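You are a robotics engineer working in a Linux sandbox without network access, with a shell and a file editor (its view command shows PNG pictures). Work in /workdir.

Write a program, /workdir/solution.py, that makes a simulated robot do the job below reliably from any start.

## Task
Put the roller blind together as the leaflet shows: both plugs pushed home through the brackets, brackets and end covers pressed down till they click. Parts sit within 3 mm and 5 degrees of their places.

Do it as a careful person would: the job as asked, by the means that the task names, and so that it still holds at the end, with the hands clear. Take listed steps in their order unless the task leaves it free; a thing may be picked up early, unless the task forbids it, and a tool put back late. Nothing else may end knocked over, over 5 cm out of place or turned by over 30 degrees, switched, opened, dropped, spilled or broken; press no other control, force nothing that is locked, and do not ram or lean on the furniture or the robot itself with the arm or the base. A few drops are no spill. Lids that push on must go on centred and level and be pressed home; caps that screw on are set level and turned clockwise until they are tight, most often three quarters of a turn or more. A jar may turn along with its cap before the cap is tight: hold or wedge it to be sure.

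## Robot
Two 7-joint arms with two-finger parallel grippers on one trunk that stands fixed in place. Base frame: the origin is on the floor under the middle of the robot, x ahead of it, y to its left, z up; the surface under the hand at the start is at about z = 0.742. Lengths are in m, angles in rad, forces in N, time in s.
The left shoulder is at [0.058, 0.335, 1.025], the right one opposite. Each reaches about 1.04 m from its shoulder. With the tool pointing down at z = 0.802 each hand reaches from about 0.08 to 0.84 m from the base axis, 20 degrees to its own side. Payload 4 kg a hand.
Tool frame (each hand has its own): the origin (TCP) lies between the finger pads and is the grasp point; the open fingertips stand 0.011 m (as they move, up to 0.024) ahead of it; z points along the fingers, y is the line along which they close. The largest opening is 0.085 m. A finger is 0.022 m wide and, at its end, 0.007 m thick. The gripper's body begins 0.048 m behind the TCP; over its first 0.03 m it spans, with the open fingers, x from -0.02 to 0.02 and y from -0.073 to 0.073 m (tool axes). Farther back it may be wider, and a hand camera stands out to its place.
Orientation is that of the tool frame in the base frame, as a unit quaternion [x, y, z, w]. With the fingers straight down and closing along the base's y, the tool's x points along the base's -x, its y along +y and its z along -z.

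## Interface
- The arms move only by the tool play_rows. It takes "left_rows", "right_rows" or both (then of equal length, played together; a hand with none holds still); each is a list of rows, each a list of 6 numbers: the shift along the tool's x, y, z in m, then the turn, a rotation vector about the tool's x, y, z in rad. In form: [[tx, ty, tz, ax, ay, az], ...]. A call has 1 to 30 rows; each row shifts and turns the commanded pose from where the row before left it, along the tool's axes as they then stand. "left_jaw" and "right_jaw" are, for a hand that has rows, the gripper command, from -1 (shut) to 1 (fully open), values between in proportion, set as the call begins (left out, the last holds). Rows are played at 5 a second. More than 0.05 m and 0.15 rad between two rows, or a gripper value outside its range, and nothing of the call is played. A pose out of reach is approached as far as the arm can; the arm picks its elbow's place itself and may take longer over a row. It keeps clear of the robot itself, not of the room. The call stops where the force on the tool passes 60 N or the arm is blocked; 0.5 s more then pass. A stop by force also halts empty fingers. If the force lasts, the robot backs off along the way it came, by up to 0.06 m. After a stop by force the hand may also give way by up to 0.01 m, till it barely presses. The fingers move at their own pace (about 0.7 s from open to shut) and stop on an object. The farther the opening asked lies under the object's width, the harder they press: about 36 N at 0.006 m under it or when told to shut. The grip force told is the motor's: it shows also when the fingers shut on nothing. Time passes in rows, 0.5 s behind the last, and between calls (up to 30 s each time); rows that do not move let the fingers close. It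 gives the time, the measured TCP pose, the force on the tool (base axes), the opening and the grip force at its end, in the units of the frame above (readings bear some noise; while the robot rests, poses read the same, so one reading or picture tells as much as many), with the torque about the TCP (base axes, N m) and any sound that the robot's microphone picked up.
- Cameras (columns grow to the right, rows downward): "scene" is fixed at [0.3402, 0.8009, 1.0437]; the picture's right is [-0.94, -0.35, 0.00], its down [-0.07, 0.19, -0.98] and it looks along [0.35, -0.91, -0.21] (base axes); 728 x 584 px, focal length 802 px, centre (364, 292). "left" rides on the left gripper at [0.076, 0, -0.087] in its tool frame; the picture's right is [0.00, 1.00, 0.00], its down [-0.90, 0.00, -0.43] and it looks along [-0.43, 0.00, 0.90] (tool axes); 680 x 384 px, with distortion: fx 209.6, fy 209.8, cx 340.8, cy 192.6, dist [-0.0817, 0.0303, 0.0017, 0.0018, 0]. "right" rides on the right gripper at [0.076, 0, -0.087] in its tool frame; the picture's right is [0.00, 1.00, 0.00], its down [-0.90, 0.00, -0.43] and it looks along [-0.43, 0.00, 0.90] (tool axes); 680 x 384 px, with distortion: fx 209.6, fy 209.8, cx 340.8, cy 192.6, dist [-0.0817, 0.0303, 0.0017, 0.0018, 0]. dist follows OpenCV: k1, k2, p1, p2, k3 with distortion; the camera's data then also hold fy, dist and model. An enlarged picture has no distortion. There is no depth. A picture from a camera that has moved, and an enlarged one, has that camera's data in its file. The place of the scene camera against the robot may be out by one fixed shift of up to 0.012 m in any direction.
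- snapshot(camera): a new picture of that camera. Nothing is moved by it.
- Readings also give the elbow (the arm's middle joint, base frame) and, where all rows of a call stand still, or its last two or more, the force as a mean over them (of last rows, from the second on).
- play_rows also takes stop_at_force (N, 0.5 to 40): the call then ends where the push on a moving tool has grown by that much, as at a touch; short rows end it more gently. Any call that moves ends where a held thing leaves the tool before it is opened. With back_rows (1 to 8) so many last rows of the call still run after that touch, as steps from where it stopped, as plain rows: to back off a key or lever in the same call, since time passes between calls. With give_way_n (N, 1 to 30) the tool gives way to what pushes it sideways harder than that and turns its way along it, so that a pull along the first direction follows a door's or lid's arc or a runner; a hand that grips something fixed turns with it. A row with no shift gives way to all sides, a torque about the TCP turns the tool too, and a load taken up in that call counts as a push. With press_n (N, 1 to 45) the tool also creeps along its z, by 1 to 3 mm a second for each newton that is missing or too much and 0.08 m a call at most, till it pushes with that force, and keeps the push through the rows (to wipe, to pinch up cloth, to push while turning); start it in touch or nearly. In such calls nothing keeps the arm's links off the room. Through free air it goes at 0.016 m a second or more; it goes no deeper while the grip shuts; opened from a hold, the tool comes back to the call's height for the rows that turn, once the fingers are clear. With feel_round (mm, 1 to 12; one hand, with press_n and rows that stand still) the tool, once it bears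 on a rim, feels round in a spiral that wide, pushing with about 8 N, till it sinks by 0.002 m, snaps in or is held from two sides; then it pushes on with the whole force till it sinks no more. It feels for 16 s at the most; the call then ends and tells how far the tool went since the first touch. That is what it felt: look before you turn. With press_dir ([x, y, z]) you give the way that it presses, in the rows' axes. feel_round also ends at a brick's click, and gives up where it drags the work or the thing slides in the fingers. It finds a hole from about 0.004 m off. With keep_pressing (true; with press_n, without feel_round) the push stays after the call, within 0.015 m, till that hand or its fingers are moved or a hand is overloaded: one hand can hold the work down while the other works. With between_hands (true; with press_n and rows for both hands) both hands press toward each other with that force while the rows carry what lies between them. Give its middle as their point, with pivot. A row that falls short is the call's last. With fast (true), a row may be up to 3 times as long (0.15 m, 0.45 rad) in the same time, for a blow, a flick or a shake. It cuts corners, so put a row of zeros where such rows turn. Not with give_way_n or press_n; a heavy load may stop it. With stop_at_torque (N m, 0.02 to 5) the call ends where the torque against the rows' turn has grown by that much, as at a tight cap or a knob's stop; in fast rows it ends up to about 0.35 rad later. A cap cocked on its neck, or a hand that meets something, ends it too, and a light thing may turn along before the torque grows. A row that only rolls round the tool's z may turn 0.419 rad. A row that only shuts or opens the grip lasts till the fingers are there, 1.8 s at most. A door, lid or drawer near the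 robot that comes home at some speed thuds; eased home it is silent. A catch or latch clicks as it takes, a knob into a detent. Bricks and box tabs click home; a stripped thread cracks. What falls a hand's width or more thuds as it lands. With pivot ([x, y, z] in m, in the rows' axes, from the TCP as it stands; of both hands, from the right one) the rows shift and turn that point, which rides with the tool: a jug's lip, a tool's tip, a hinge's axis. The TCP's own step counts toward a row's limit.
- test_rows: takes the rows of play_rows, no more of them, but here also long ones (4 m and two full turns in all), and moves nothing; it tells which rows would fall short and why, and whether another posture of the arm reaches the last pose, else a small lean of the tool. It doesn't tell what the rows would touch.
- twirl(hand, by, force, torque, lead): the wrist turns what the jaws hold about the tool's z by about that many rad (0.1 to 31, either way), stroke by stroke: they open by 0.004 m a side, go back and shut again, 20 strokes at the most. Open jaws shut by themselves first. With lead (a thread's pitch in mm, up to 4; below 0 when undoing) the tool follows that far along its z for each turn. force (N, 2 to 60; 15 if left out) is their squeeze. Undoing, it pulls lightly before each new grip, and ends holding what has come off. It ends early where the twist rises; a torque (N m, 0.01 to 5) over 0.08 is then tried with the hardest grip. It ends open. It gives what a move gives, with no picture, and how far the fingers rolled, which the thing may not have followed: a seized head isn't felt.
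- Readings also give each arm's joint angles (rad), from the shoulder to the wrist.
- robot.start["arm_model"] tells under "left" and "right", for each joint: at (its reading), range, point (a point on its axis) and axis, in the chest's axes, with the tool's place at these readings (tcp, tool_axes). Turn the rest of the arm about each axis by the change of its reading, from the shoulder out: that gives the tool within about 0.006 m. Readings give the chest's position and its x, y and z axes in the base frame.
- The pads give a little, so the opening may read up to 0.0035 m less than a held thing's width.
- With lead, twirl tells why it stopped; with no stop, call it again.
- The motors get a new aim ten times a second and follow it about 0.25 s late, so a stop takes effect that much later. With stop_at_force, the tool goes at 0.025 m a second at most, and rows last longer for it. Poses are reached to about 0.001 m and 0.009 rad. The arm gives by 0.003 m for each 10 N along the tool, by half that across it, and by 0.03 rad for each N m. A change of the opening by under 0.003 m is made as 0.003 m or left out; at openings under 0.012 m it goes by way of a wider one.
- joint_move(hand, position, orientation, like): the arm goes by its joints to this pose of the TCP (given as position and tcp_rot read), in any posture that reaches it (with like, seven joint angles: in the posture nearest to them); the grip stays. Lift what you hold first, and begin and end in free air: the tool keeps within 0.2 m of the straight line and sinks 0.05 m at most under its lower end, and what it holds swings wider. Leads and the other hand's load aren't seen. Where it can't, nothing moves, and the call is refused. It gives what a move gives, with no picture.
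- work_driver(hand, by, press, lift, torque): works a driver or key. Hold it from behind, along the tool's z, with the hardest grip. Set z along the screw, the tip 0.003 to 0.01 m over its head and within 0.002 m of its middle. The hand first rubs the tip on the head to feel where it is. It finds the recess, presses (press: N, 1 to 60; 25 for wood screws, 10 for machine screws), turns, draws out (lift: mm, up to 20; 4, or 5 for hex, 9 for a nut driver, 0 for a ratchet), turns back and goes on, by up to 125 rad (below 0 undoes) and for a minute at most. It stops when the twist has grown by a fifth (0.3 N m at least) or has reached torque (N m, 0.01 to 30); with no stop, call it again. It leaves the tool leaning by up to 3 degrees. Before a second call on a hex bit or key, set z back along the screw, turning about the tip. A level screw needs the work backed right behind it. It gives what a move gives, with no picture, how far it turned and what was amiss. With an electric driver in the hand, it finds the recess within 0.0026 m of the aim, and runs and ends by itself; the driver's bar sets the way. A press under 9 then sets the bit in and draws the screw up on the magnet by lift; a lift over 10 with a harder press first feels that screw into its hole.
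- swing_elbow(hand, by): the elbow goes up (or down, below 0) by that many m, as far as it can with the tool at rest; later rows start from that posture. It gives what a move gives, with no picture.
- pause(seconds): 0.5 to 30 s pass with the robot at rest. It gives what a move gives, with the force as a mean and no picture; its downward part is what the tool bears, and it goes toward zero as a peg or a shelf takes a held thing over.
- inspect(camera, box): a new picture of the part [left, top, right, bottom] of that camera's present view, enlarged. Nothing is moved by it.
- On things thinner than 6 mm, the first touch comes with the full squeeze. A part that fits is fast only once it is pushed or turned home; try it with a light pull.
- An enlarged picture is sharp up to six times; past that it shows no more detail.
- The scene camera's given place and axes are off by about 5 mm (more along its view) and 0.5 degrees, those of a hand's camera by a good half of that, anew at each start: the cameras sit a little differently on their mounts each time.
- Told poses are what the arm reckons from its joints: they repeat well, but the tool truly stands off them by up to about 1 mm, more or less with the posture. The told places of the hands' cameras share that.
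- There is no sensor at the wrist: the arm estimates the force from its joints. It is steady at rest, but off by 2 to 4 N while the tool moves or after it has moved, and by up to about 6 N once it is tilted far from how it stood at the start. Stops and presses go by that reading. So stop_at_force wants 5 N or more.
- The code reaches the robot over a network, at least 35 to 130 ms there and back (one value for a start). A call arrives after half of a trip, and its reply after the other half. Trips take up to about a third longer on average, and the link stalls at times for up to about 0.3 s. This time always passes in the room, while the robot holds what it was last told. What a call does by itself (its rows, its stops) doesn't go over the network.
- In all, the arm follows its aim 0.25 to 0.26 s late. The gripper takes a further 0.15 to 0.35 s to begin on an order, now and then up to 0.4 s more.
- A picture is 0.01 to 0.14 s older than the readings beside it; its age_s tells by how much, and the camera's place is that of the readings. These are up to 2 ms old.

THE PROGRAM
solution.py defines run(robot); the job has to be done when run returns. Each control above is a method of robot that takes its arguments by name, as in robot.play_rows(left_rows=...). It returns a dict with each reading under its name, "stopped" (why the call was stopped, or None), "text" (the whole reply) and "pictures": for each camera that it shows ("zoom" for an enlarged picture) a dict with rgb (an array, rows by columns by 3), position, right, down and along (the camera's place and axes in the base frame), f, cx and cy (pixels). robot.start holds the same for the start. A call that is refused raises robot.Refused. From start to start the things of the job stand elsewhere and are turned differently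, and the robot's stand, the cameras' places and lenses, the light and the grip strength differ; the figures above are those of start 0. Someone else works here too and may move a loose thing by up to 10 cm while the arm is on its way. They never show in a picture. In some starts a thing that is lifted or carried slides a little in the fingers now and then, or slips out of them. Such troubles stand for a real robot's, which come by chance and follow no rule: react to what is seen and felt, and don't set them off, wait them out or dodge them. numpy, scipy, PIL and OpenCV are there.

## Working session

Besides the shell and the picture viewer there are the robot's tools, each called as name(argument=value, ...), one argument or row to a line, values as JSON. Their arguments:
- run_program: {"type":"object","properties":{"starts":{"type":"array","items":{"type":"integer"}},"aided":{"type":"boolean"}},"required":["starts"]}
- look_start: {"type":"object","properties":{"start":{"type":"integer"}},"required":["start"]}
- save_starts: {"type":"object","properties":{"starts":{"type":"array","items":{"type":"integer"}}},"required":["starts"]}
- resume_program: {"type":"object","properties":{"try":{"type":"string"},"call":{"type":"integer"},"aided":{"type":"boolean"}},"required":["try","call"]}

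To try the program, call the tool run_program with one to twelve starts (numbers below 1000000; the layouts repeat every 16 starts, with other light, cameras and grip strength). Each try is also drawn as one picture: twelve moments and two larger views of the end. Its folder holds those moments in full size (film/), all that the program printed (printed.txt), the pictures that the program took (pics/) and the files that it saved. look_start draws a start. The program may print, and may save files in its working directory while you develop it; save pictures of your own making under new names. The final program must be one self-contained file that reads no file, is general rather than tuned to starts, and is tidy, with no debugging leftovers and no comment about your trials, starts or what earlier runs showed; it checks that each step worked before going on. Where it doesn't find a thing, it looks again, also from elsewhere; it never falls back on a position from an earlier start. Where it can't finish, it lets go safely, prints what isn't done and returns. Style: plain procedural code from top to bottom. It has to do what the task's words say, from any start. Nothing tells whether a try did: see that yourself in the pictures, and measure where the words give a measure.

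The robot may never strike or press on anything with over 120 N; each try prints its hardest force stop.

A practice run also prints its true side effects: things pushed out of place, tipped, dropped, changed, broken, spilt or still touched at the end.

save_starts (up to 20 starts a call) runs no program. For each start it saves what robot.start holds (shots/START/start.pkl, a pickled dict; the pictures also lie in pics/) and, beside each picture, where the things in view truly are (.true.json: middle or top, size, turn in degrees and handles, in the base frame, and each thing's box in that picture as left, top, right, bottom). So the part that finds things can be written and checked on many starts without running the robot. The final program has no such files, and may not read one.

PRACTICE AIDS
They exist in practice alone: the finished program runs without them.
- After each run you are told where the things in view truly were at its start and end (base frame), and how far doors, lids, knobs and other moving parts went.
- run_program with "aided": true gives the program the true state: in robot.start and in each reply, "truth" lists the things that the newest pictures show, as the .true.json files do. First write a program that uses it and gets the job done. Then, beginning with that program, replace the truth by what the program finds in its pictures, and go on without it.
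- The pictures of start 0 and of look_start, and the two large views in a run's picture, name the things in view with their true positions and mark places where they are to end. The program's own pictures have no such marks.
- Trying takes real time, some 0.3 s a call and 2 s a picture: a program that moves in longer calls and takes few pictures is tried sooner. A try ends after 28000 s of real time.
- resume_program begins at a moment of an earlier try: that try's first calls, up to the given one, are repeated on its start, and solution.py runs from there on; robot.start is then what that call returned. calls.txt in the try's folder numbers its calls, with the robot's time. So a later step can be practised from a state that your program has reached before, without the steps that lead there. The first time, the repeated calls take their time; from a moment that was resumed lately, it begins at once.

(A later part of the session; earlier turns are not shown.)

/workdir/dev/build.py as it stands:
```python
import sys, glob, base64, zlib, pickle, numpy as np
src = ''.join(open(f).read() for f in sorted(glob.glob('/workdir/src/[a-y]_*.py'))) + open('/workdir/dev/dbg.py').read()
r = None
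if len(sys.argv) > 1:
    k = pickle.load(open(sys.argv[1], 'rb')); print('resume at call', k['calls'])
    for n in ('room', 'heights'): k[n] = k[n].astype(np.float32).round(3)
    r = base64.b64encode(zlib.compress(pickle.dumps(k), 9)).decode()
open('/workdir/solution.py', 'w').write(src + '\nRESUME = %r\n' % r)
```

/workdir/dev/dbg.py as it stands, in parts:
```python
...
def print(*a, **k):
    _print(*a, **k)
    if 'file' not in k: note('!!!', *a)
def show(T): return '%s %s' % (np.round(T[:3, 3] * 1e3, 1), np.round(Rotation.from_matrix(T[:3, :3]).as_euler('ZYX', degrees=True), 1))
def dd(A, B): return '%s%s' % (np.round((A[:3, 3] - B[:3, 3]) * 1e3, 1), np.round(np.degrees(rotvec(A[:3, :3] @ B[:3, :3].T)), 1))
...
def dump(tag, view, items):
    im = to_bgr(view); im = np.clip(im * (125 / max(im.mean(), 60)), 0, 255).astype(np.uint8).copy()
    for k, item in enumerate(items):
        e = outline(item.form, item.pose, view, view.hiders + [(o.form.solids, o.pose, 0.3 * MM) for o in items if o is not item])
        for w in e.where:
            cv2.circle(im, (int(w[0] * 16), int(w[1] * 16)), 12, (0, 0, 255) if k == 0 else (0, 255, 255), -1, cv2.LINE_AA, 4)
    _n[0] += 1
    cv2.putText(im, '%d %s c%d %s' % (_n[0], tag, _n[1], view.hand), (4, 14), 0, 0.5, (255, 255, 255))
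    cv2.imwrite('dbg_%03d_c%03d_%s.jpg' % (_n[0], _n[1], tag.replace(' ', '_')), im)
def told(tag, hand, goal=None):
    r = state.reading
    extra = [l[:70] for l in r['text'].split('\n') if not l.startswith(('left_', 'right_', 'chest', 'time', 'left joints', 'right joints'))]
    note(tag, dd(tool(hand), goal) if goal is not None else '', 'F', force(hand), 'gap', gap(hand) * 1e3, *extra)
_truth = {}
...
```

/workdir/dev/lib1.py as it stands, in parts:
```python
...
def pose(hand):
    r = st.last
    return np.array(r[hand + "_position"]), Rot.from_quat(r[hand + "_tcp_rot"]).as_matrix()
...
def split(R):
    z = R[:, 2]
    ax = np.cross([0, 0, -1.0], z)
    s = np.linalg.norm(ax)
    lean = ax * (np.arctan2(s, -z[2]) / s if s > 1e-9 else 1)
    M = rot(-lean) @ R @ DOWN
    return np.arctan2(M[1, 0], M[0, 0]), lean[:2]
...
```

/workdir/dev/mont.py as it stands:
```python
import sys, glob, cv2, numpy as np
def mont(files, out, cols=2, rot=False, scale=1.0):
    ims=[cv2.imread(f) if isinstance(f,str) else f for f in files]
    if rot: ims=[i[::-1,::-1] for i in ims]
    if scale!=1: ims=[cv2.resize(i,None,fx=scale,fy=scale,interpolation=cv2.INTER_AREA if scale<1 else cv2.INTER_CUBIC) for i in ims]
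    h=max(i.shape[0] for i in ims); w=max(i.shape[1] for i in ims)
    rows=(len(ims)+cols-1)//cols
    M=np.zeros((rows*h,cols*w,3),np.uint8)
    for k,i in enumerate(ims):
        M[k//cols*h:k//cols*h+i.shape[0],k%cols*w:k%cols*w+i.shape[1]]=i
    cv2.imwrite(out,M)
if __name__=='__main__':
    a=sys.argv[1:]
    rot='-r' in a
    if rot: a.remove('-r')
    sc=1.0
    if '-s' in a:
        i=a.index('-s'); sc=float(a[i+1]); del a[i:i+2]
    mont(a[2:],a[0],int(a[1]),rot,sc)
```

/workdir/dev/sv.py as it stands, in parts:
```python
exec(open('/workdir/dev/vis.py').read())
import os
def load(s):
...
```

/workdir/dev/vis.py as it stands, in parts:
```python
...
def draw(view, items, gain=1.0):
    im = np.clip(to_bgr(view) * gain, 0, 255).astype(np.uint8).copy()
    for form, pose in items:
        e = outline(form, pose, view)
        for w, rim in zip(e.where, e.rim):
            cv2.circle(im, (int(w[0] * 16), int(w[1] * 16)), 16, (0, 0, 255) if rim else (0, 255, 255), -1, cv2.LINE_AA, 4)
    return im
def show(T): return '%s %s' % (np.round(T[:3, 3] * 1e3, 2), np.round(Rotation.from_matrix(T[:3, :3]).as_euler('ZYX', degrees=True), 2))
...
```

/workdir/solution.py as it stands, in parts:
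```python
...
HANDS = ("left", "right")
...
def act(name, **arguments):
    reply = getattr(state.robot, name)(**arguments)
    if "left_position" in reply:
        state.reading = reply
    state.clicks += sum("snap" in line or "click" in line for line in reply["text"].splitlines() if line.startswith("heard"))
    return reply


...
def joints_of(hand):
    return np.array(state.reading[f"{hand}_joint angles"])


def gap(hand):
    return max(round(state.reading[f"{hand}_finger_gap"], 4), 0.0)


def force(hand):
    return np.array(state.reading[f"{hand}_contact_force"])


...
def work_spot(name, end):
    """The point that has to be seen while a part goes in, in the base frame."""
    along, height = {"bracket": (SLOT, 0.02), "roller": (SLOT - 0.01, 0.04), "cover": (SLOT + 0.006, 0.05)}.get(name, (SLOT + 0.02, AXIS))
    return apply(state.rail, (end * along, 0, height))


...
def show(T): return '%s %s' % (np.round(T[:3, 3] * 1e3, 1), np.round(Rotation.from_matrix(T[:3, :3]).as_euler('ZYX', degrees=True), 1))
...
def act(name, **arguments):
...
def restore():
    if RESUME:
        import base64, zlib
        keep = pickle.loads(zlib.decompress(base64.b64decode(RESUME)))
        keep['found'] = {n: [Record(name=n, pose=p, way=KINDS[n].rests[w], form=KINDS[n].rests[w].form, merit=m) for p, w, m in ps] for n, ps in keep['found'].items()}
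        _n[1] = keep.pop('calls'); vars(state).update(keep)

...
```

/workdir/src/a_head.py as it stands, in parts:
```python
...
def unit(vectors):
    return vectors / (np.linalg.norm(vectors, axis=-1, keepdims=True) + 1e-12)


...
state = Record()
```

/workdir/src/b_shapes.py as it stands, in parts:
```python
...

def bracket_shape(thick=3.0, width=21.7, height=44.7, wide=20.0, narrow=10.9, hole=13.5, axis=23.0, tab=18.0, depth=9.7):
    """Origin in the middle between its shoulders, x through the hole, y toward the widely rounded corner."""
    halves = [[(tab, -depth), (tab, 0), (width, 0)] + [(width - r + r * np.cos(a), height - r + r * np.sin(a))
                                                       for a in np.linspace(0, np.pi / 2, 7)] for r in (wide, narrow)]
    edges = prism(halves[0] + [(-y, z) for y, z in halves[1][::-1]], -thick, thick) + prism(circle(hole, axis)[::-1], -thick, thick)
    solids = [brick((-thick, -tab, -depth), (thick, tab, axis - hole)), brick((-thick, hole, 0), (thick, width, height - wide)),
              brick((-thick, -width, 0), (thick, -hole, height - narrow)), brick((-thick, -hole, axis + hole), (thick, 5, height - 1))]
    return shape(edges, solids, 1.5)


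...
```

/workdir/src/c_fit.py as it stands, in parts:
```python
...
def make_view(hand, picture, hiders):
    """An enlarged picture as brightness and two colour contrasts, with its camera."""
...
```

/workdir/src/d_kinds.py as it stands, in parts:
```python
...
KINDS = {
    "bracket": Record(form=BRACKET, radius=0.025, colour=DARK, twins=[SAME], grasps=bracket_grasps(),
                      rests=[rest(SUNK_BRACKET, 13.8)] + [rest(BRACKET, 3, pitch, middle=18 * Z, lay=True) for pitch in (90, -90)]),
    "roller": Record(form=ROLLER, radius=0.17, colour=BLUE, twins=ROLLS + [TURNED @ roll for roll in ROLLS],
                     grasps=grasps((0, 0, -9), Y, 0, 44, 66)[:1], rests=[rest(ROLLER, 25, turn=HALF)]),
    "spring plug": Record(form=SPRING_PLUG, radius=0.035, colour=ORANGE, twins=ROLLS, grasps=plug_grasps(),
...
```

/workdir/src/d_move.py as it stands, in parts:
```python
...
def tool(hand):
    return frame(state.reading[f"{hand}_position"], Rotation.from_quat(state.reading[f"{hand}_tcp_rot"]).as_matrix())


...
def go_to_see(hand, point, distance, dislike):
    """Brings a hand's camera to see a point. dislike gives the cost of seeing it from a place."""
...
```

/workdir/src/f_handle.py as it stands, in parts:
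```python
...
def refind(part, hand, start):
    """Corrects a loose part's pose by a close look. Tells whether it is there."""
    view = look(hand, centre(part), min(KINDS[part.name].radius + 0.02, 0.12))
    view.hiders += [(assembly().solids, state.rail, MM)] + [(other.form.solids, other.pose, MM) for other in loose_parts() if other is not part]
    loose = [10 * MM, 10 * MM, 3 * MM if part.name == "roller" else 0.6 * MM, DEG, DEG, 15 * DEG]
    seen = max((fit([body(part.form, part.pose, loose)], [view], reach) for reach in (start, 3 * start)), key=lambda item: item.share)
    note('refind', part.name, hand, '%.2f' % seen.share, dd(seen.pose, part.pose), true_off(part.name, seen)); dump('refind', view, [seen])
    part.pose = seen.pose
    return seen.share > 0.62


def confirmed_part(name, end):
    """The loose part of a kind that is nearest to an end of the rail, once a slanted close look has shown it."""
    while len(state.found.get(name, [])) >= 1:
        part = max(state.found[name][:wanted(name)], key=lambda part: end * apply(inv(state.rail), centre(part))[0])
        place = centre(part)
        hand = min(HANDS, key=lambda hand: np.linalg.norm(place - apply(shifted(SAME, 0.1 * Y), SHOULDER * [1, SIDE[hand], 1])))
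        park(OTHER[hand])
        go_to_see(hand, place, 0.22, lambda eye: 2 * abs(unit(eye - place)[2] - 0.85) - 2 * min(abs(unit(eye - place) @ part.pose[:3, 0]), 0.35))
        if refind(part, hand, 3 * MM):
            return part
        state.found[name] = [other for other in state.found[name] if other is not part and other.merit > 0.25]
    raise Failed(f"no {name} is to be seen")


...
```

run_program(
  starts=[1,2,5],
  aided=true,
)

```text
start 1: the program ran to its end; ended at 214 s after 77 calls; force stops 0; side effects: none; picture: runs/015_start1/film.png
truly, at the start (base frame, m): blind rail middle [0.539, 0.136, 0.757], turned -96.0 degrees; blind roller middle [0.384, 0.105, 0.776], turned -100.0 degrees; spring plug middle [0.563, 0.407, 0.765], turned -131.0 degrees; idle plug middle [0.496, -0.106, 0.765], turned 17.0 degrees; blind bracket middle [0.638, 0.232, 0.779], turned -91.0 degrees; blind bracket middle [0.637, 0.182, 0.779], turned -91.0 degrees; end cover middle [0.637, 0.014, 0.76], turned 104.0 degrees; end cover middle [0.567, -0.196, 0.76], turned -149.0 degrees; plug rest middle [0.428, -0.137, 0.756], turned 84.0 degrees; plug rest middle [0.48, 0.372, 0.756], turned 84.0 degrees; backup power module middle [0.397, -0.297, 0.766], turned -96.0 degrees; data module middle [0.486, -0.306, 0.766], turned -96.0 degrees; switch module middle [0.576, -0.315, 0.766], turned -96.0 degrees; bracket rest middle [0.638, 0.207, 0.754], turned -91.0 degrees; network module middle [0.389, -0.376, 0.766], turned -96.0 degrees; power module middle [0.478, -0.386, 0.766], turned -96.0 degrees
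truly, at the end (base frame, m): blind rail middle [0.539, 0.136, 0.757], turned -96.0 degrees; blind roller middle [0.384, 0.105, 0.776], turned -100.0 degrees; spring plug middle [0.539, 0.557, 0.781], turned -142.0 degrees; blind bracket middle [0.638, 0.232, 0.779], turned -91.0 degrees; blind bracket middle [0.637, 0.182, 0.779], turned -91.0 degrees; end cover middle [0.637, 0.014, 0.76], turned 104.0 degrees; end cover middle [0.567, -0.196, 0.76], turned -149.0 degrees; plug rest middle [0.487, 0.364, 0.756], turned 85.0 degrees; network module middle [0.389, -0.376, 0.766], turned -96.0 degrees; power module middle [0.478, -0.386, 0.766], turned -96.0 degrees; backup power module middle [0.397, -0.297, 0.766], turned -96.0 degrees; data module middle [0.486, -0.306, 0.766], turned -96.0 degrees; socket strip cover middle [0.353, -0.629, 0.765], turned -96.0 degrees; screen module middle [0.568, -0.395, 0.766], turned -96.0 degrees; switch module middle [0.576, -0.315, 0.766], turned -96.0 degrees; socket strip base middle [0.482, -0.642, 0.768], turned -96.0 degrees
(-12.5, -7) 0.0389 0.0389 True 38.4 0.12
(-6, -14) 0.0384 0.0271 False 0.0 0.114
(-12.5, -14) 0.0384 0.0384 True 38.4 0.12
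(-12.5, -7) 0.0389 0.0212 False 1.9 0.12
(-6, -14) 0.038 0.038 True 38.7 0.121
(-12.5, -14) 0.038 0.0191 False 1.7 0.12

start 2: the program ran to its end; ended at 245 s after 92 calls; force stops 0; side effects: none; picture: runs/015_start2/film.png
truly, at the start (base frame, m): blind rail middle [0.518, 0.053, 0.748], turned -91.0 degrees; blind roller middle [0.401, 0.05, 0.767], turned -92.0 degrees; spring plug middle [0.367, 0.382, 0.756], turned 72.0 degrees; idle plug middle [0.605, -0.236, 0.756], turned 90.0 degrees; blind bracket middle [0.603, 0.279, 0.77], turned -59.0 degrees; blind bracket middle [0.628, 0.236, 0.77], turned -59.0 degrees; end cover middle [0.651, 0.099, 0.751], turned 77.0 degrees; end cover middle [0.663, -0.14, 0.751], turned -163.0 degrees; plug rest middle [0.463, -0.19, 0.747], turned -89.0 degrees; plug rest middle [0.401, 0.315, 0.747], turned 66.0 degrees; roller rest middle [0.401, 0.05, 0.744], turned -92.0 degrees; bracket rest middle [0.616, 0.257, 0.745], turned -59.0 degrees; backup power module middle [0.45, -0.343, 0.757], turned -89.0 degrees; data module middle [0.54, -0.341, 0.757], turned -89.0 degrees; switch module middle [0.63, -0.34, 0.757], turned -89.0 degrees
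truly, at the end (base frame, m): blind rail middle [0.518, 0.053, 0.748], turned -91.0 degrees; blind roller middle [0.401, 0.05, 0.767], turned -92.0 degrees; spring plug middle [0.363, 0.383, 0.755], turned 71.0 degrees; idle plug middle [0.605, -0.236, 0.756], turned 90.0 degrees; blind bracket middle [0.603, 0.279, 0.77], turned -59.0 degrees; blind bracket middle [0.628, 0.236, 0.77], turned -59.0 degrees; end cover middle [0.651, 0.099, 0.751], turned 77.0 degrees; end cover middle [0.663, -0.14, 0.751], turned -163.0 degrees; plug rest middle [0.401, 0.314, 0.747], turned 62.0 degrees; network module middle [0.452, -0.423, 0.757], turned -89.0 degrees; backup power module middle [0.45, -0.343, 0.757], turned -89.0 degrees; power module middle [0.542, -0.421, 0.757], turned -89.0 degrees; data module middle [0.54, -0.341, 0.757], turned -89.0 degrees; bracket rest middle [0.616, 0.257, 0.745], turned -59.0 degrees; roller rest middle [0.401, 0.05, 0.744], turned -92.0 degrees; plug rest middle [0.463, -0.19, 0.747], turned -89.0 degrees
(-12.5, -7) 0.0387 0.0387 True 29.7 0.12
(-6, -14) 0.0384 0.0384 True 29.5 0.12
(-12.5, -14) 0.0384 0.0384 True 29.8 0.121
(-12.5, -7) 0.0381 0.0381 True 30.0 0.12
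(-6, -14) 0.0381 0.0381 True 29.7 0.121
(-12.5, -14) 0.0381 0.0381 True 29.7 0.12

start 5: the program ran to its end; ended at 195 s after 81 calls; force stops 0; side effects: none; picture: runs/015_start5/film.png
truly, at the start (base frame, m): blind rail middle [0.547, 0.1, 0.752], turned -103.0 degrees; blind roller middle [0.416, 0.09, 0.771], turned -104.0 degrees; spring plug middle [0.537, 0.363, 0.76], turned -75.0 degrees; idle plug middle [0.638, -0.155, 0.76], turned -55.0 degrees; blind bracket middle [0.714, 0.211, 0.774], turned -119.0 degrees; blind bracket middle [0.69, 0.167, 0.774], turned -119.0 degrees; end cover middle [0.69, 0.072, 0.768], turned -103.0 degrees; end cover middle [0.648, 0.001, 0.755], turned 114.0 degrees; plug rest middle [0.472, 0.375, 0.751], turned 85.0 degrees; plug rest middle [0.43, -0.145, 0.751], turned -95.0 degrees; roller rest middle [0.416, 0.09, 0.748], turned -104.0 degrees; bracket rest middle [0.702, 0.189, 0.749], turned -119.0 degrees; backup power module middle [0.403, -0.296, 0.761], turned -95.0 degrees; data module middle [0.493, -0.303, 0.761], turned -95.0 degrees; switch module middle [0.582, -0.31, 0.761], turned -95.0 degrees; network module middle [0.397, -0.375, 0.761], turned -95.0 degrees
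truly, at the end (base frame, m): blind rail middle [0.546, 0.099, 0.752], turned -103.0 degrees; blind roller middle [0.412, 0.088, 0.771], turned -107.0 degrees; spring plug middle [0.438, 0.314, 0.759], turned 49.0 degrees; idle plug middle [0.638, -0.155, 0.76], turned -55.0 degrees; blind bracket middle [0.714, 0.211, 0.774], turned -119.0 degrees; blind bracket middle [0.69, 0.167, 0.774], turned -119.0 degrees; end cover middle [0.69, 0.072, 0.768], turned -103.0 degrees; end cover middle [0.648, 0.001, 0.755], turned 114.0 degrees; plug rest middle [0.472, 0.381, 0.751], turned 80.0 degrees; network module middle [0.397, -0.375, 0.761], turned -95.0 degrees; roller rest middle [0.412, 0.089, 0.748], turned -107.0 degrees; power module middle [0.486, -0.383, 0.761], turned -95.0 degrees; backup power module middle [0.403, -0.296, 0.761], turned -95.0 degrees; data module middle [0.493, -0.303, 0.761], turned -95.0 degrees; socket strip cover middle [0.366, -0.629, 0.761], turned -95.0 degrees; screen module middle [0.576, -0.39, 0.761], turned -95.0 degrees
(-12.5, -7) 0.0388 0.0 False 23.8 0.107
(-6, -14) 0.038 0.038 True 29.7 0.12
(-12.5, -14) 0.038 0.0268 False 0.1 0.095
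(-12.5, -7) 0.0388 0.0388 True 30.1 0.121
(-6, -14) 0.0384 0.0384 True 30.1 0.12
(-12.5, -14) 0.038 0.038 True 29.5 0.12
```

```bash
cd /workdir && python3 - <<'E'
p='/workdir/src/f_handle.py'; s=open(p).read()
s=s.replace("min(KINDS[part.name].radius + 0.02, 0.12))","KINDS[part.name].radius + 0.02)")
s=s.replace("go_to_see(hand, place, 0.22, lambda eye: 2 * abs(unit(eye - place)[2] - 0.85) - 2 * min(abs(unit(eye - place) @ part.pose[:3, 0]), 0.35))",
"""slant = {"roller": 0.0}.get(name, 0.45)
        go_to_see(hand, place, 0.19 + KINDS[name].radius,
                  lambda eye: 2 * abs(unit(eye - place)[2] - 0.85) + 3 * abs(abs(unit(eye - place) @ part.pose[:3, 0]) - slant))""")
open(p,'w').write(s)
p='/workdir/src/b_shapes.py'; s=open(p).read()
s=s.replace("depth=9.7","depth=8.0")
open(p,'w').write(s)
E
cat >> dev/dbg.py <<'E'
_look = look
_looks = open('looks.pkl', 'wb')
def look(hand, point, half):
    v = _look(hand, point, half)
    meta = {k: x for k, x in vars(v).items() if k != 'image'}
    pickle.dump(dict(call=_n[1], meta=meta, level=float(state.lens[hand]['rgb'].mean()), mount=dict(state.mount), table=state.table, rail=state.rail, fitted=list(state.fitted),
                     truth=_truth.get('all'), grip=state.grip and (state.grip.hand, state.grip.name, tool(state.grip.hand) @ state.grip.held)), _looks); _looks.flush()
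    return v
E
cat > dev/off.py <<'E'
exec(open('/workdir/dev/vis.py').read())
import os, time
_src = open('/workdir/dev/dbg.py').read()
exec(_src[_src.index('def show'):_src.index('def told')].replace("cv2.imwrite('dbg_%03d_c%03d_%s.jpg' % (_n[0], _n[1], tag.replace(' ', '_')), im)", "return im"))
_n = [0, 0]
def note(*a): print(*a)
def true_off(*a): return ''
def load_run(run):
    out = {}; f = open('/workdir/runs/%s/looks.pkl' % run, 'rb')
    while True:
        try: d = pickle.load(f)
        except EOFError: break
        out[d['call']] = d
    pics = sorted(glob.glob('/workdir/runs/%s/pics/*_zoom.png' % run), key=lambda p: int(os.path.basename(p).split('_')[0]))
    for d, p in zip(out.values(), pics[-len(out):]): d['pic'] = p
    state.lens = {d['meta']['hand']: dict(rgb=np.float32([d['level']])) for d in out.values()}
    return out
def get_view(d):
    v = Record(**d['meta'])
    v.image = make_view(v.hand, dict(rgb=cv2.imread(d['pic'])[:, :, ::-1], right=X, down=Y, along=Z, position=X, f=1, cx=0, cy=0), []).image
    state.mount, state.table, state.rail, state.fitted = dict(d['mount']), d['table'], d['rail'], d['fitted']
    return v
E
python3 dev/build.py
```

```text
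(no output)
```

run_program(
  starts=[2],
  aided=true,
)

```text
start 2: the program ran to its end; ended at 813 s after 359 calls; force stops 0; side effects: blind idle plug is still touched; picture: runs/016_start2/film.png
truly, at the start (base frame, m): blind rail middle [0.518, 0.053, 0.748], turned -91.0 degrees; blind roller middle [0.401, 0.05, 0.767], turned -92.0 degrees; spring plug middle [0.367, 0.382, 0.756], turned 72.0 degrees; idle plug middle [0.605, -0.236, 0.756], turned 90.0 degrees; blind bracket middle [0.603, 0.279, 0.77], turned -59.0 degrees; blind bracket middle [0.628, 0.236, 0.77], turned -59.0 degrees; end cover middle [0.651, 0.099, 0.751], turned 77.0 degrees; end cover middle [0.663, -0.14, 0.751], turned -163.0 degrees; plug rest middle [0.463, -0.19, 0.747], turned -89.0 degrees; plug rest middle [0.401, 0.315, 0.747], turned 66.0 degrees; roller rest middle [0.401, 0.05, 0.744], turned -92.0 degrees; bracket rest middle [0.616, 0.257, 0.745], turned -59.0 degrees; backup power module middle [0.45, -0.343, 0.757], turned -89.0 degrees; data module middle [0.54, -0.341, 0.757], turned -89.0 degrees; switch module middle [0.63, -0.34, 0.757], turned -89.0 degrees
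truly, at the end (base frame, m): blind rail middle [0.485, 0.074, 0.748], turned -96.0 degrees; blind roller middle [0.6, 0.069, 0.761], turned -100.0 degrees; spring plug middle [0.627, 0.224, 0.761], turned -100.0 degrees; idle plug middle [0.369, -0.401, 0.974], turned -112.0 degrees; blind bracket middle [0.634, 0.239, 0.764], turned -102.0 degrees; blind bracket middle [0.489, -0.15, 0.752], turned 179.0 degrees; end cover middle [0.656, 0.099, 0.751], turned 84.0 degrees; end cover middle [0.663, -0.14, 0.751], turned -163.0 degrees; network module middle [0.452, -0.423, 0.757], turned -89.0 degrees; backup power module middle [0.45, -0.343, 0.757], turned -89.0 degrees; plug rest middle [0.405, 0.312, 0.747], turned 64.0 degrees; power module middle [0.542, -0.421, 0.757], turned -89.0 degrees; data module middle [0.54, -0.341, 0.757], turned -89.0 degrees; plug rest middle [0.461, -0.192, 0.747], turned -87.0 degrees; socket strip cover middle [0.446, -0.678, 0.756], turned -89.0 degrees; screen module middle [0.632, -0.42, 0.757], turned -89.0 degrees
roller: the roller slipped out of the fingers
roller: the roller slipped out of the fingers
idle plug: the rail is not where it was
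idle plug: the rail is not to be seen
idle plug: the rail is not to be seen
idle plug: the rail is not to be seen
idle plug: the rail is not to be seen
the idle plug is not fitted
```

```bash
cd /workdir && cat > dev/lg.sh <<'E'
#!/bin/bash
# usage: lg.sh run from to
awk -v a=${2:-0} -v b=${3:-99999} '{n=substr($1,2)+0; if(n>=a&&n<=b) print}' /workdir/runs/$1/log.txt | grep -v '\[\]$' | sed -e 's/array//g; s/  */ /g; s/ doubt.*//; s/; the commanded.*//; s/stopped in row \([0-9]*\) ([a-z]* hand)/stop\1/; s/the force on the tool changed.*/touch/' | cut -c1-${W:-170}
E
chmod +x dev/lg.sh; dev/lg.sh 016_start2 20 310
```

```text
[28 70s] calibrated left 5 0.9 [519.1 52.5 751.6] [-91.1 -0. -0. ] [2.1 1.6 1.6] [-0.1 -0.2 0.1]
[44 122s] calibrated right 5 0.94 [520.1 53.2 749.7] [-91.7 -0. 0. ] [ 4.5 1.4 -3.8] [ 0.3 -0.1 0.2]
[44 122s] bracket [(0.76, 0.48, 0, ([0.63, 0.24])), (0.79, 0.44, 0, ([0.6 , 0.28])), (0.78, 0.35, 0, ([ 0.33, -0.28])), (0.68, 0.23, 0, ([ 0.52, -0.33]))]
[44 122s] roller [(0.91, 0.76, 0, ([0.4 , 0.05]))]
[44 122s] spring plug [(0.73, 0.51, 0, ([0.37, 0.38]))]
[44 122s] idle plug [(0.81, 0.59, 0, ([ 0.61, -0.23])), (0.63, 0.27, 0, ([ 0.55, -0.4 ]))]
[44 122s] cover [(0.9, 0.77, 0, ([ 0.67, -0.14])), (0.87, 0.72, 0, ([0.65, 0.1 ])), (0.72, 0.26, 1, ([ 0.32, -0.28])), (0.73, 0.26, 2, ([ 0.32, -0.31]))]
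[47 166s] refind bracket left 0.79 [-1.1 0.2 0.1][ 0.7 -0.3 0. ] true[-0.3 -0.7 4.9]
[47 166s] plan bracket left 10 cost 0.34 pick 0.25 None
[51 171s] refind bracket left 0.90 [ 0.3 -0.2 0.4][ 0.3 1. -0.3] true[ 0.4 -1. 5.4]
[53 175s] down [ 0.2 -0.1 0.1][-0. -0.2 -0.2] F [-1.2 -0.9 0.7] gap 62.3
[54 177s] grip [ 0.3 -0.1 0.3][-0. -0.2 -0.2] F [-1.2 -1. 0.6] gap 43.7
[62 190s] measure 0.84 0.75 held [-0.9 0.2 0.1][ 0.3 -0.4 0.4] rail [-2.6 -1.2 1.4][0. 0. 0.4]
[69 195s] measure 0.84 0.74 held [0. 0. 0.8][ 0.3 -0.6 0.3] rail [ 0.1 -0. -0.3][-0. -0. 0.]
[74 202s] fed F [-2. -1. 7.] gap 43.7
[74 202s] [0.39 0.28 1.08]
[75 205s] press 10 F [-2.9 -0.4 9.5] gap 43.7
[75 205s] [0.39 0.35 0.98]
[76 207s] * play_rows heard: snap
[76 207s] press 16 F [-3.9 0. 15.6] gap 43.7 heard: snap
[76 207s] [0.42 0.19 0.08]
[81 211s] seated 0.87 0.88 [0. 0.1 0. ][-0.1 0.2 0.4] clicks 1
[81 211s] CHECKPOINT ('bracket', -1)
[85 221s] refind bracket left 0.76 [-1.8 -0.7 0.1][ 0.3 -0.2 0.2] true[ 0.3 -1.3 3.9]
[85 221s] plan bracket left 10 cost 0.52 pick 0.30 None
[88 225s] refind bracket left 0.87 [0.4 0.5 1. ][ 0.6 0.8 -0.1] true[ 1.1 -1.1 4.8]
[90 229s] down [-0.2 0.4 -0.1][-0.2 -0.2 -0. ] F [-1.1 -1. 0.9] gap 62.3
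[91 231s] grip [-0.2 0.4 0.1][0.1 0. 0. ] F [-0.7 -1.9 0.4] gap 43.7
[99 244s] measure 0.82 0.92 held [ 2.2 -0. -2.3][ 0.3 -1.1 -0. ] rail [-1.7 -0.4 0. ][-0. 0. -0.2]
[106 249s] measure 0.82 0.91 held [0.3 0. 0.3][ 0.1 -0.7 0.1] rail [-0. 0.2 0.3][-0. -0. -0.]
[113 254s] measure 0.80 0.90 held [ 0.3 0. -0.1][0.1 0.1 0.1] rail [ 0.1 0.2 -0.1][ 0. 0. -0.]
[118 261s] fed F [-1.4 0.1 0.4] gap 43.1 stop9: touch
[118 261s] [-0.03 -0.22 5.83]
[119 263s] press 10 F [-3.5 2.3 9.8] gap 43.1
[119 263s] [0.55 0.03 6.35]
[120 265s] * play_rows heard: snap
[120 265s] press 16 F [-0.9 1.2 5. ] gap 43.1 heard: snap
[120 265s] [ 0.76 0.33 -0.94]
[125 269s] seated 0.82 0.94 [ 0. 0.1 -0.1][0.2 0.2 0.4] clicks 2
[125 269s] CHECKPOINT ('bracket', 1)
[129 285s] refind roller right 0.95 [-1.3 1.3 -2.2][ 0.5 0.4 -0.2] true[ 0.4 1.8 -1.1]
[129 285s] plan roller right 0 cost 0.05 pick 0.02 None
[133 290s] refind roller right 0.99 [0.2 0.6 0.8][-0. -0. -0.3] true[ 0.6 2.4 -0.3]
[135 294s] down [-0.2 0.1 -0. ][ 0. -0. -0.2] F [ 0.2 -0.3 1.7] gap 66.3
[136 296s] grip [-0.2 0.2 0.3][ 0. -0. -0.2] F [ 0. -0.3 1.6] gap 43.7
[138 298s] * play_rows stop5: the held thing left the tool
[139 299s] !!! roller: the roller slipped out of the fingers
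[151 322s] rail [(0.77, ([0.52, 0.05])), (0.75, ([0.52, 0.05])), (0.39, ([0.22, 0.15])), (0.37, ([0.29, 0.05])), (0.57, ([0.3 , 0.14])), (0.39, ([0.22, 0.13]))]
[151 322s] roller [(0.86, 0.67, 0, ([0.4 , 0.05])), (0.67, 0.34, 0, ([0.4, 0.1])), (0.67, 0.33, 0, ([0.52, 0.06]))]
[151 322s] spring plug [(0.8, 0.61, 0, ([0.37, 0.38]))]
[151 322s] idle plug [(0.78, 0.55, 0, ([ 0.61, -0.23])), (0.63, 0.19, 0, ([ 0.63, -0.35]))]
[151 322s] cover [(0.92, 0.76, 0, ([ 0.67, -0.14])), (0.87, 0.72, 0, ([0.65, 0.1 ]))]
[154 363s] refind roller right 0.95 [-1.7 1.7 -1. ][ 0.4 0.4 -0.1] true[-0.3 0.9 -1.3]
[154 363s] plan roller right 0 cost 0.05 pick 0.02 None
[158 368s] refind roller right 0.99 [0.4 0.5 1.1][-0.1 -0. -0.2] true[ 0.2 1.4 -0.2]
[160 372s] down [0.1 0. 0.2][-0.1 -0. 0.3] F [ 0.1 -0.5 0.8] gap 66.0
[161 374s] grip [0.1 0.2 0.5][-0.2 -0. -0. ] F [ 0.6 -0.7 0.6] gap 43.7
[163 377s] * play_rows stop5: the held thing left the tool
[164 378s] !!! roller: the roller slipped out of the fingers
[176 404s] rail [(0.71, ([0.52, 0.05])), (0.72, ([0.52, 0.05])), (0.64, ([0.52, 0.09])), (0.64, ([0.52, 0.09])), (0.52, ([0.3 , 0.03])), (0.55, ([ 0.3 , -0.29]))]
[176 404s] roller [(0.98, 0.83, 0, ([ 0.15, -0.23])), (0.9, 0.76, 0, ([0.4 , 0.05])), (0.47, 0.15, 0, ([0.52, 0.06]))]
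[176 404s] spring plug [(0.81, 0.62, 0, ([0.37, 0.38]))]
[176 404s] idle plug [(0.79, 0.59, 0, ([ 0.61, -0.23]))]
[176 404s] cover [(0.88, 0.73, 0, ([ 0.67, -0.14])), (0.88, 0.73, 0, ([0.65, 0.1 ])), (0.69, 0.24, 2, ([ 0.64, -0.35]))]
[179 442s] refind roller right 0.56 [2.1 0.7 0.5][-0. 0. -0.1] true[-242.1 -279.3 -2.8]
[181 448s] refind roller right 0.95 [-1.4 0.6 -2.2][ 0.4 0.5 -0.1] true[-0. 1.1 -1.3]
[181 448s] plan roller right 0 cost 0.05 pick 0.02 None
[185 453s] refind roller right 0.99 [0.5 0.6 0.7][-0.1 0. -0.2] true[ 0.5 1.7 -0.6]
[187 457s] down [ 0. -0.2 -0.5][ 0. -0.1 0.1] F [-0.4 -0.5 0.2] gap 66.7
[188 459s] grip [ 0.1 0. -0.1][ 0.1 -0.2 0.1] F [-0.6 -0.5 0. ] gap 43.7
[197 472s] measure 0.89 0.75 held [-1. -0.5 0.1][-0.1 -0.2 0.1] rail [-0.4 0.2 -2. ][-0. -0. 0.5]
[203 476s] measure 0.87 0.77 held [-0.5 0.3 0.2][0. 0. 0.1] rail [-0.2 -0.8 -0.7][ 0. 0. -0.1]
[210 481s] measure 0.87 0.77 held [-0.5 -0.3 0. ][-0. -0.1 -0.1] rail [-0.3 -0.3 -0.3][ 0. 0. -0.]
[216 494s] fed F [-0.7 -1.2 -2.2] gap 43.7 stop4: touch
[216 494s] [-0.36 0.11 4.7 ]
[220 497s] seated 0.87 0.81 [-0. -0.1 -0.4][ 1.1 0.2 -0.1] clicks 2
[220 497s] CHECKPOINT ('roller', 0)
[224 509s] refind spring plug left 0.75 [-0.7 -0. 0.8][-0. 0. 0.1] true[-0.7 -0.2 -1.4]
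[224 509s] plan spring plug left 1 cost 0.23 pick 0.16 None
[228 519s] refind spring plug left 0.89 [-0.3 -0.9 0.9][-0.2 0.1 -0.1] true[-1. -1.2 -0.6]
[230 523s] down [-0.3 0.4 -0.1][-0.1 0.2 0.1] F [ 0.4 -1.4 2. ] gap 56.4
[231 524s] grip [-0.2 0.4 0.1][-0.1 0.2 0.1] F [ 0.3 -1.5 2.1] gap 38.7
[240 548s] measure 0.84 0.81 held [0. 0.3 0.1][-0.1 -0.4 -0. ] rail [-0.9 0.7 0.9][0. 0. 0.4]
[247 554s] measure 0.83 0.82 held [-0.2 0.1 -0.4][-0. -0. 0.] rail [-0.3 0.2 0.4][ 0. -0. -0.]
[252 560s] fed F [ 0.7 -0.3 0.6] gap 38.7
[252 560s] [-50.93 -0.16 -0.99]
[258 572s] backing [-0.3 2.8 0.5][-0.2 -0.1 0.1] F [-0.8 -5. -1.2] gap 0.0
[259 575s] press 4 F [0. 3.7 1. ] gap 38.7
[259 575s] back [-0.1 1.5 0.5][-0.2 -0.1 0.1] F [-0.6 -5.3 -1.2] gap 0.0
[259 575s] [-49.37 -0.19 -0.72]
[261 578s] press 8 F [1.2 5.2 0.5] gap 38.7
[261 578s] back [ 0.2 -0.6 0.4][-0.2 -0.1 -0.1] F [-1.1 -7. -0.5] gap 0.0
[261 578s] [-44.11 -0.22 -1.15]
[263 581s] * play_rows heard: pop
[263 581s] press 12 F [ 0.1 11.8 0.8] gap 38.7 heard: pop
[263 581s] back [ 0.5 -3.6 0.5][-0.2 -0.1 -0.3] F [ -1.7 -11.3 1.1] gap 0.0 heard: pop
[263 581s] [-37.39 -0.08 -1.12]
[265 584s] press 16 F [-1.3 10.1 -0.8] gap 38.7
[265 584s] back [ 0.8 -2.5 0.5][-0.2 -0.1 -0.3] F [ -0.3 -11. 0.5] gap 0.0
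[265 584s] [-15.6 -0.74 -1.04]
[267 588s] press 20 F [-1.4 17.5 1.2] gap 38.7
[267 588s] back [ 1.1 -6.9 0.6][-0.5 -0.2 -0.4] F [ -0.5 -15.1 2.6] gap 0.0
[267 588s] [12.37 -1.01 -0.87]
[269 590s] press 24 F [-1.2 24. 2.6] gap 38.7
[269 590s] back [ 1.5 -10.8 0.6][-0.7 0. -0.6] F [ -0.3 -20.3 3.3] gap 0.0
[269 590s] [16.07 -1.02 -0.85]
[271 594s] press 32 F [-2. 32. 3.3] gap 38.7
[271 594s] back [ 1.8 -16. 0.7][-0.8 0. -0.8] F [ -0.3 -27. 4.3] gap 0.0
[271 594s] [21.52 -1.01 -0.97]
[280 606s] * joint_move heard: pop stopped (left hand): the arm was blocked (hand on something outside)
[285 613s] seated 0.24 0.22 [-0.5 2.2 -0.8][-0.1 -1.4 0.5] clicks 2
[285 613s] CHECKPOINT ('spring plug', -1)
[290 625s] refind idle plug right 0.79 [ 0.5 -1.4 -0.5][-0.2 -0. 0.2] true[ 1.4 -0.6 1.7]
[290 625s] plan idle plug right 1 cost 0.15 pick 0.10 None
[294 633s] refind idle plug right 0.87 [-0.2 -0.5 -1. ][ 0.5 -0.1 -0.2] true[ 1.1 -1.1 0.7]
[296 637s] down [-0.5 0.3 -0.3][-0.3 0. -0.1] F [-0.1 -0.1 1.2] gap 56.1 stops so far: 1
[297 639s] grip [-0.5 0.3 -0. ][-0.2 -0.1 -0.1] F [-0.1 0. 1.2] gap 38.4 stops so far: 1
[306 660s] measure 0.74 0.28 held [-0.6 -0.6 1.5][-0.1 1.1 0.2] rail [5.7 0.2 0.1][-0. 0. 0.]
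[306 660s] !!! idle plug: the rail is not where it was
```

View /workdir/runs/016_start2/film.png

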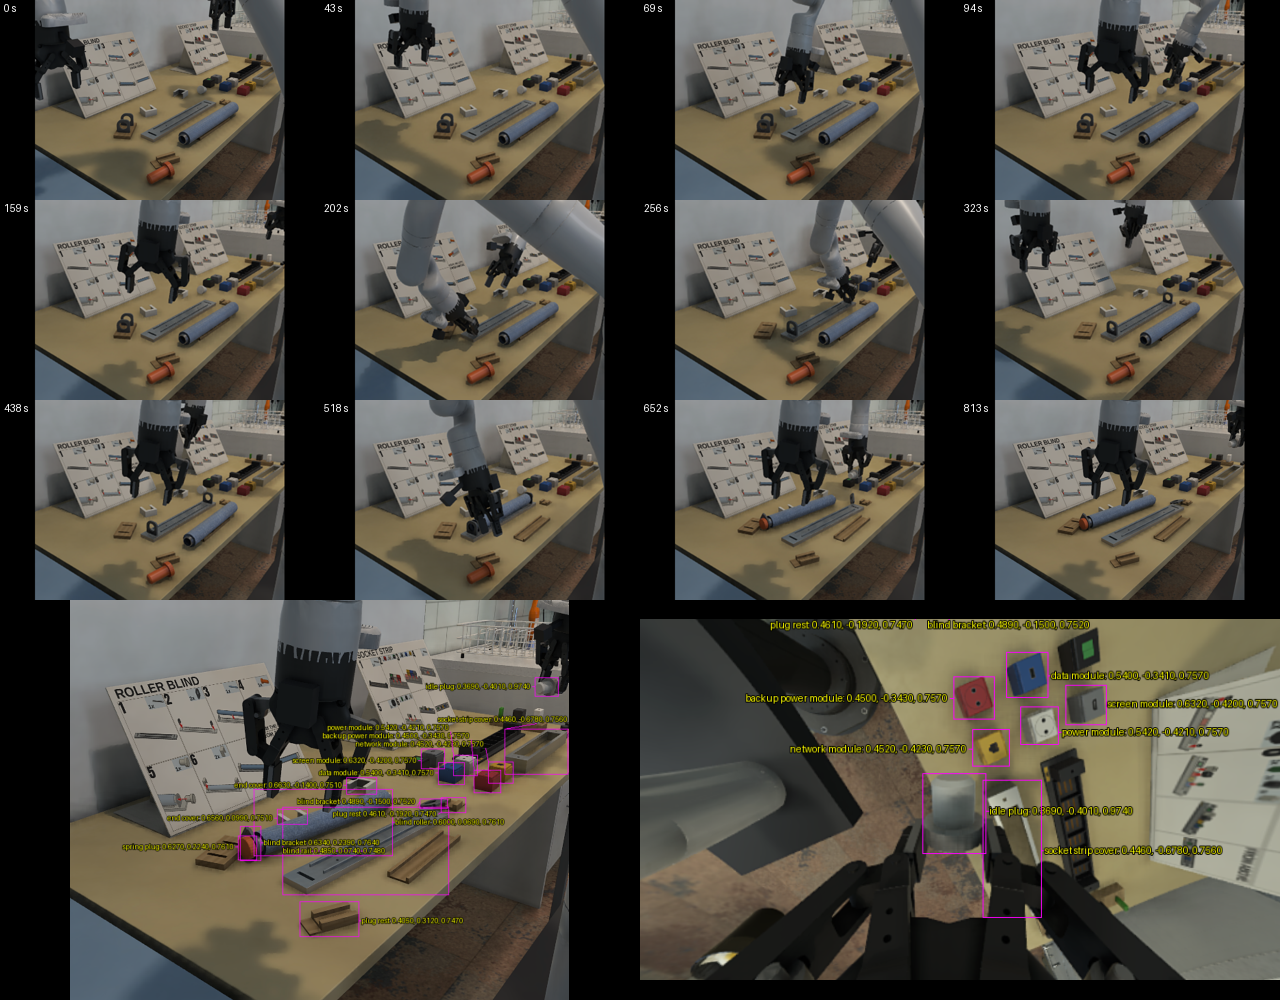

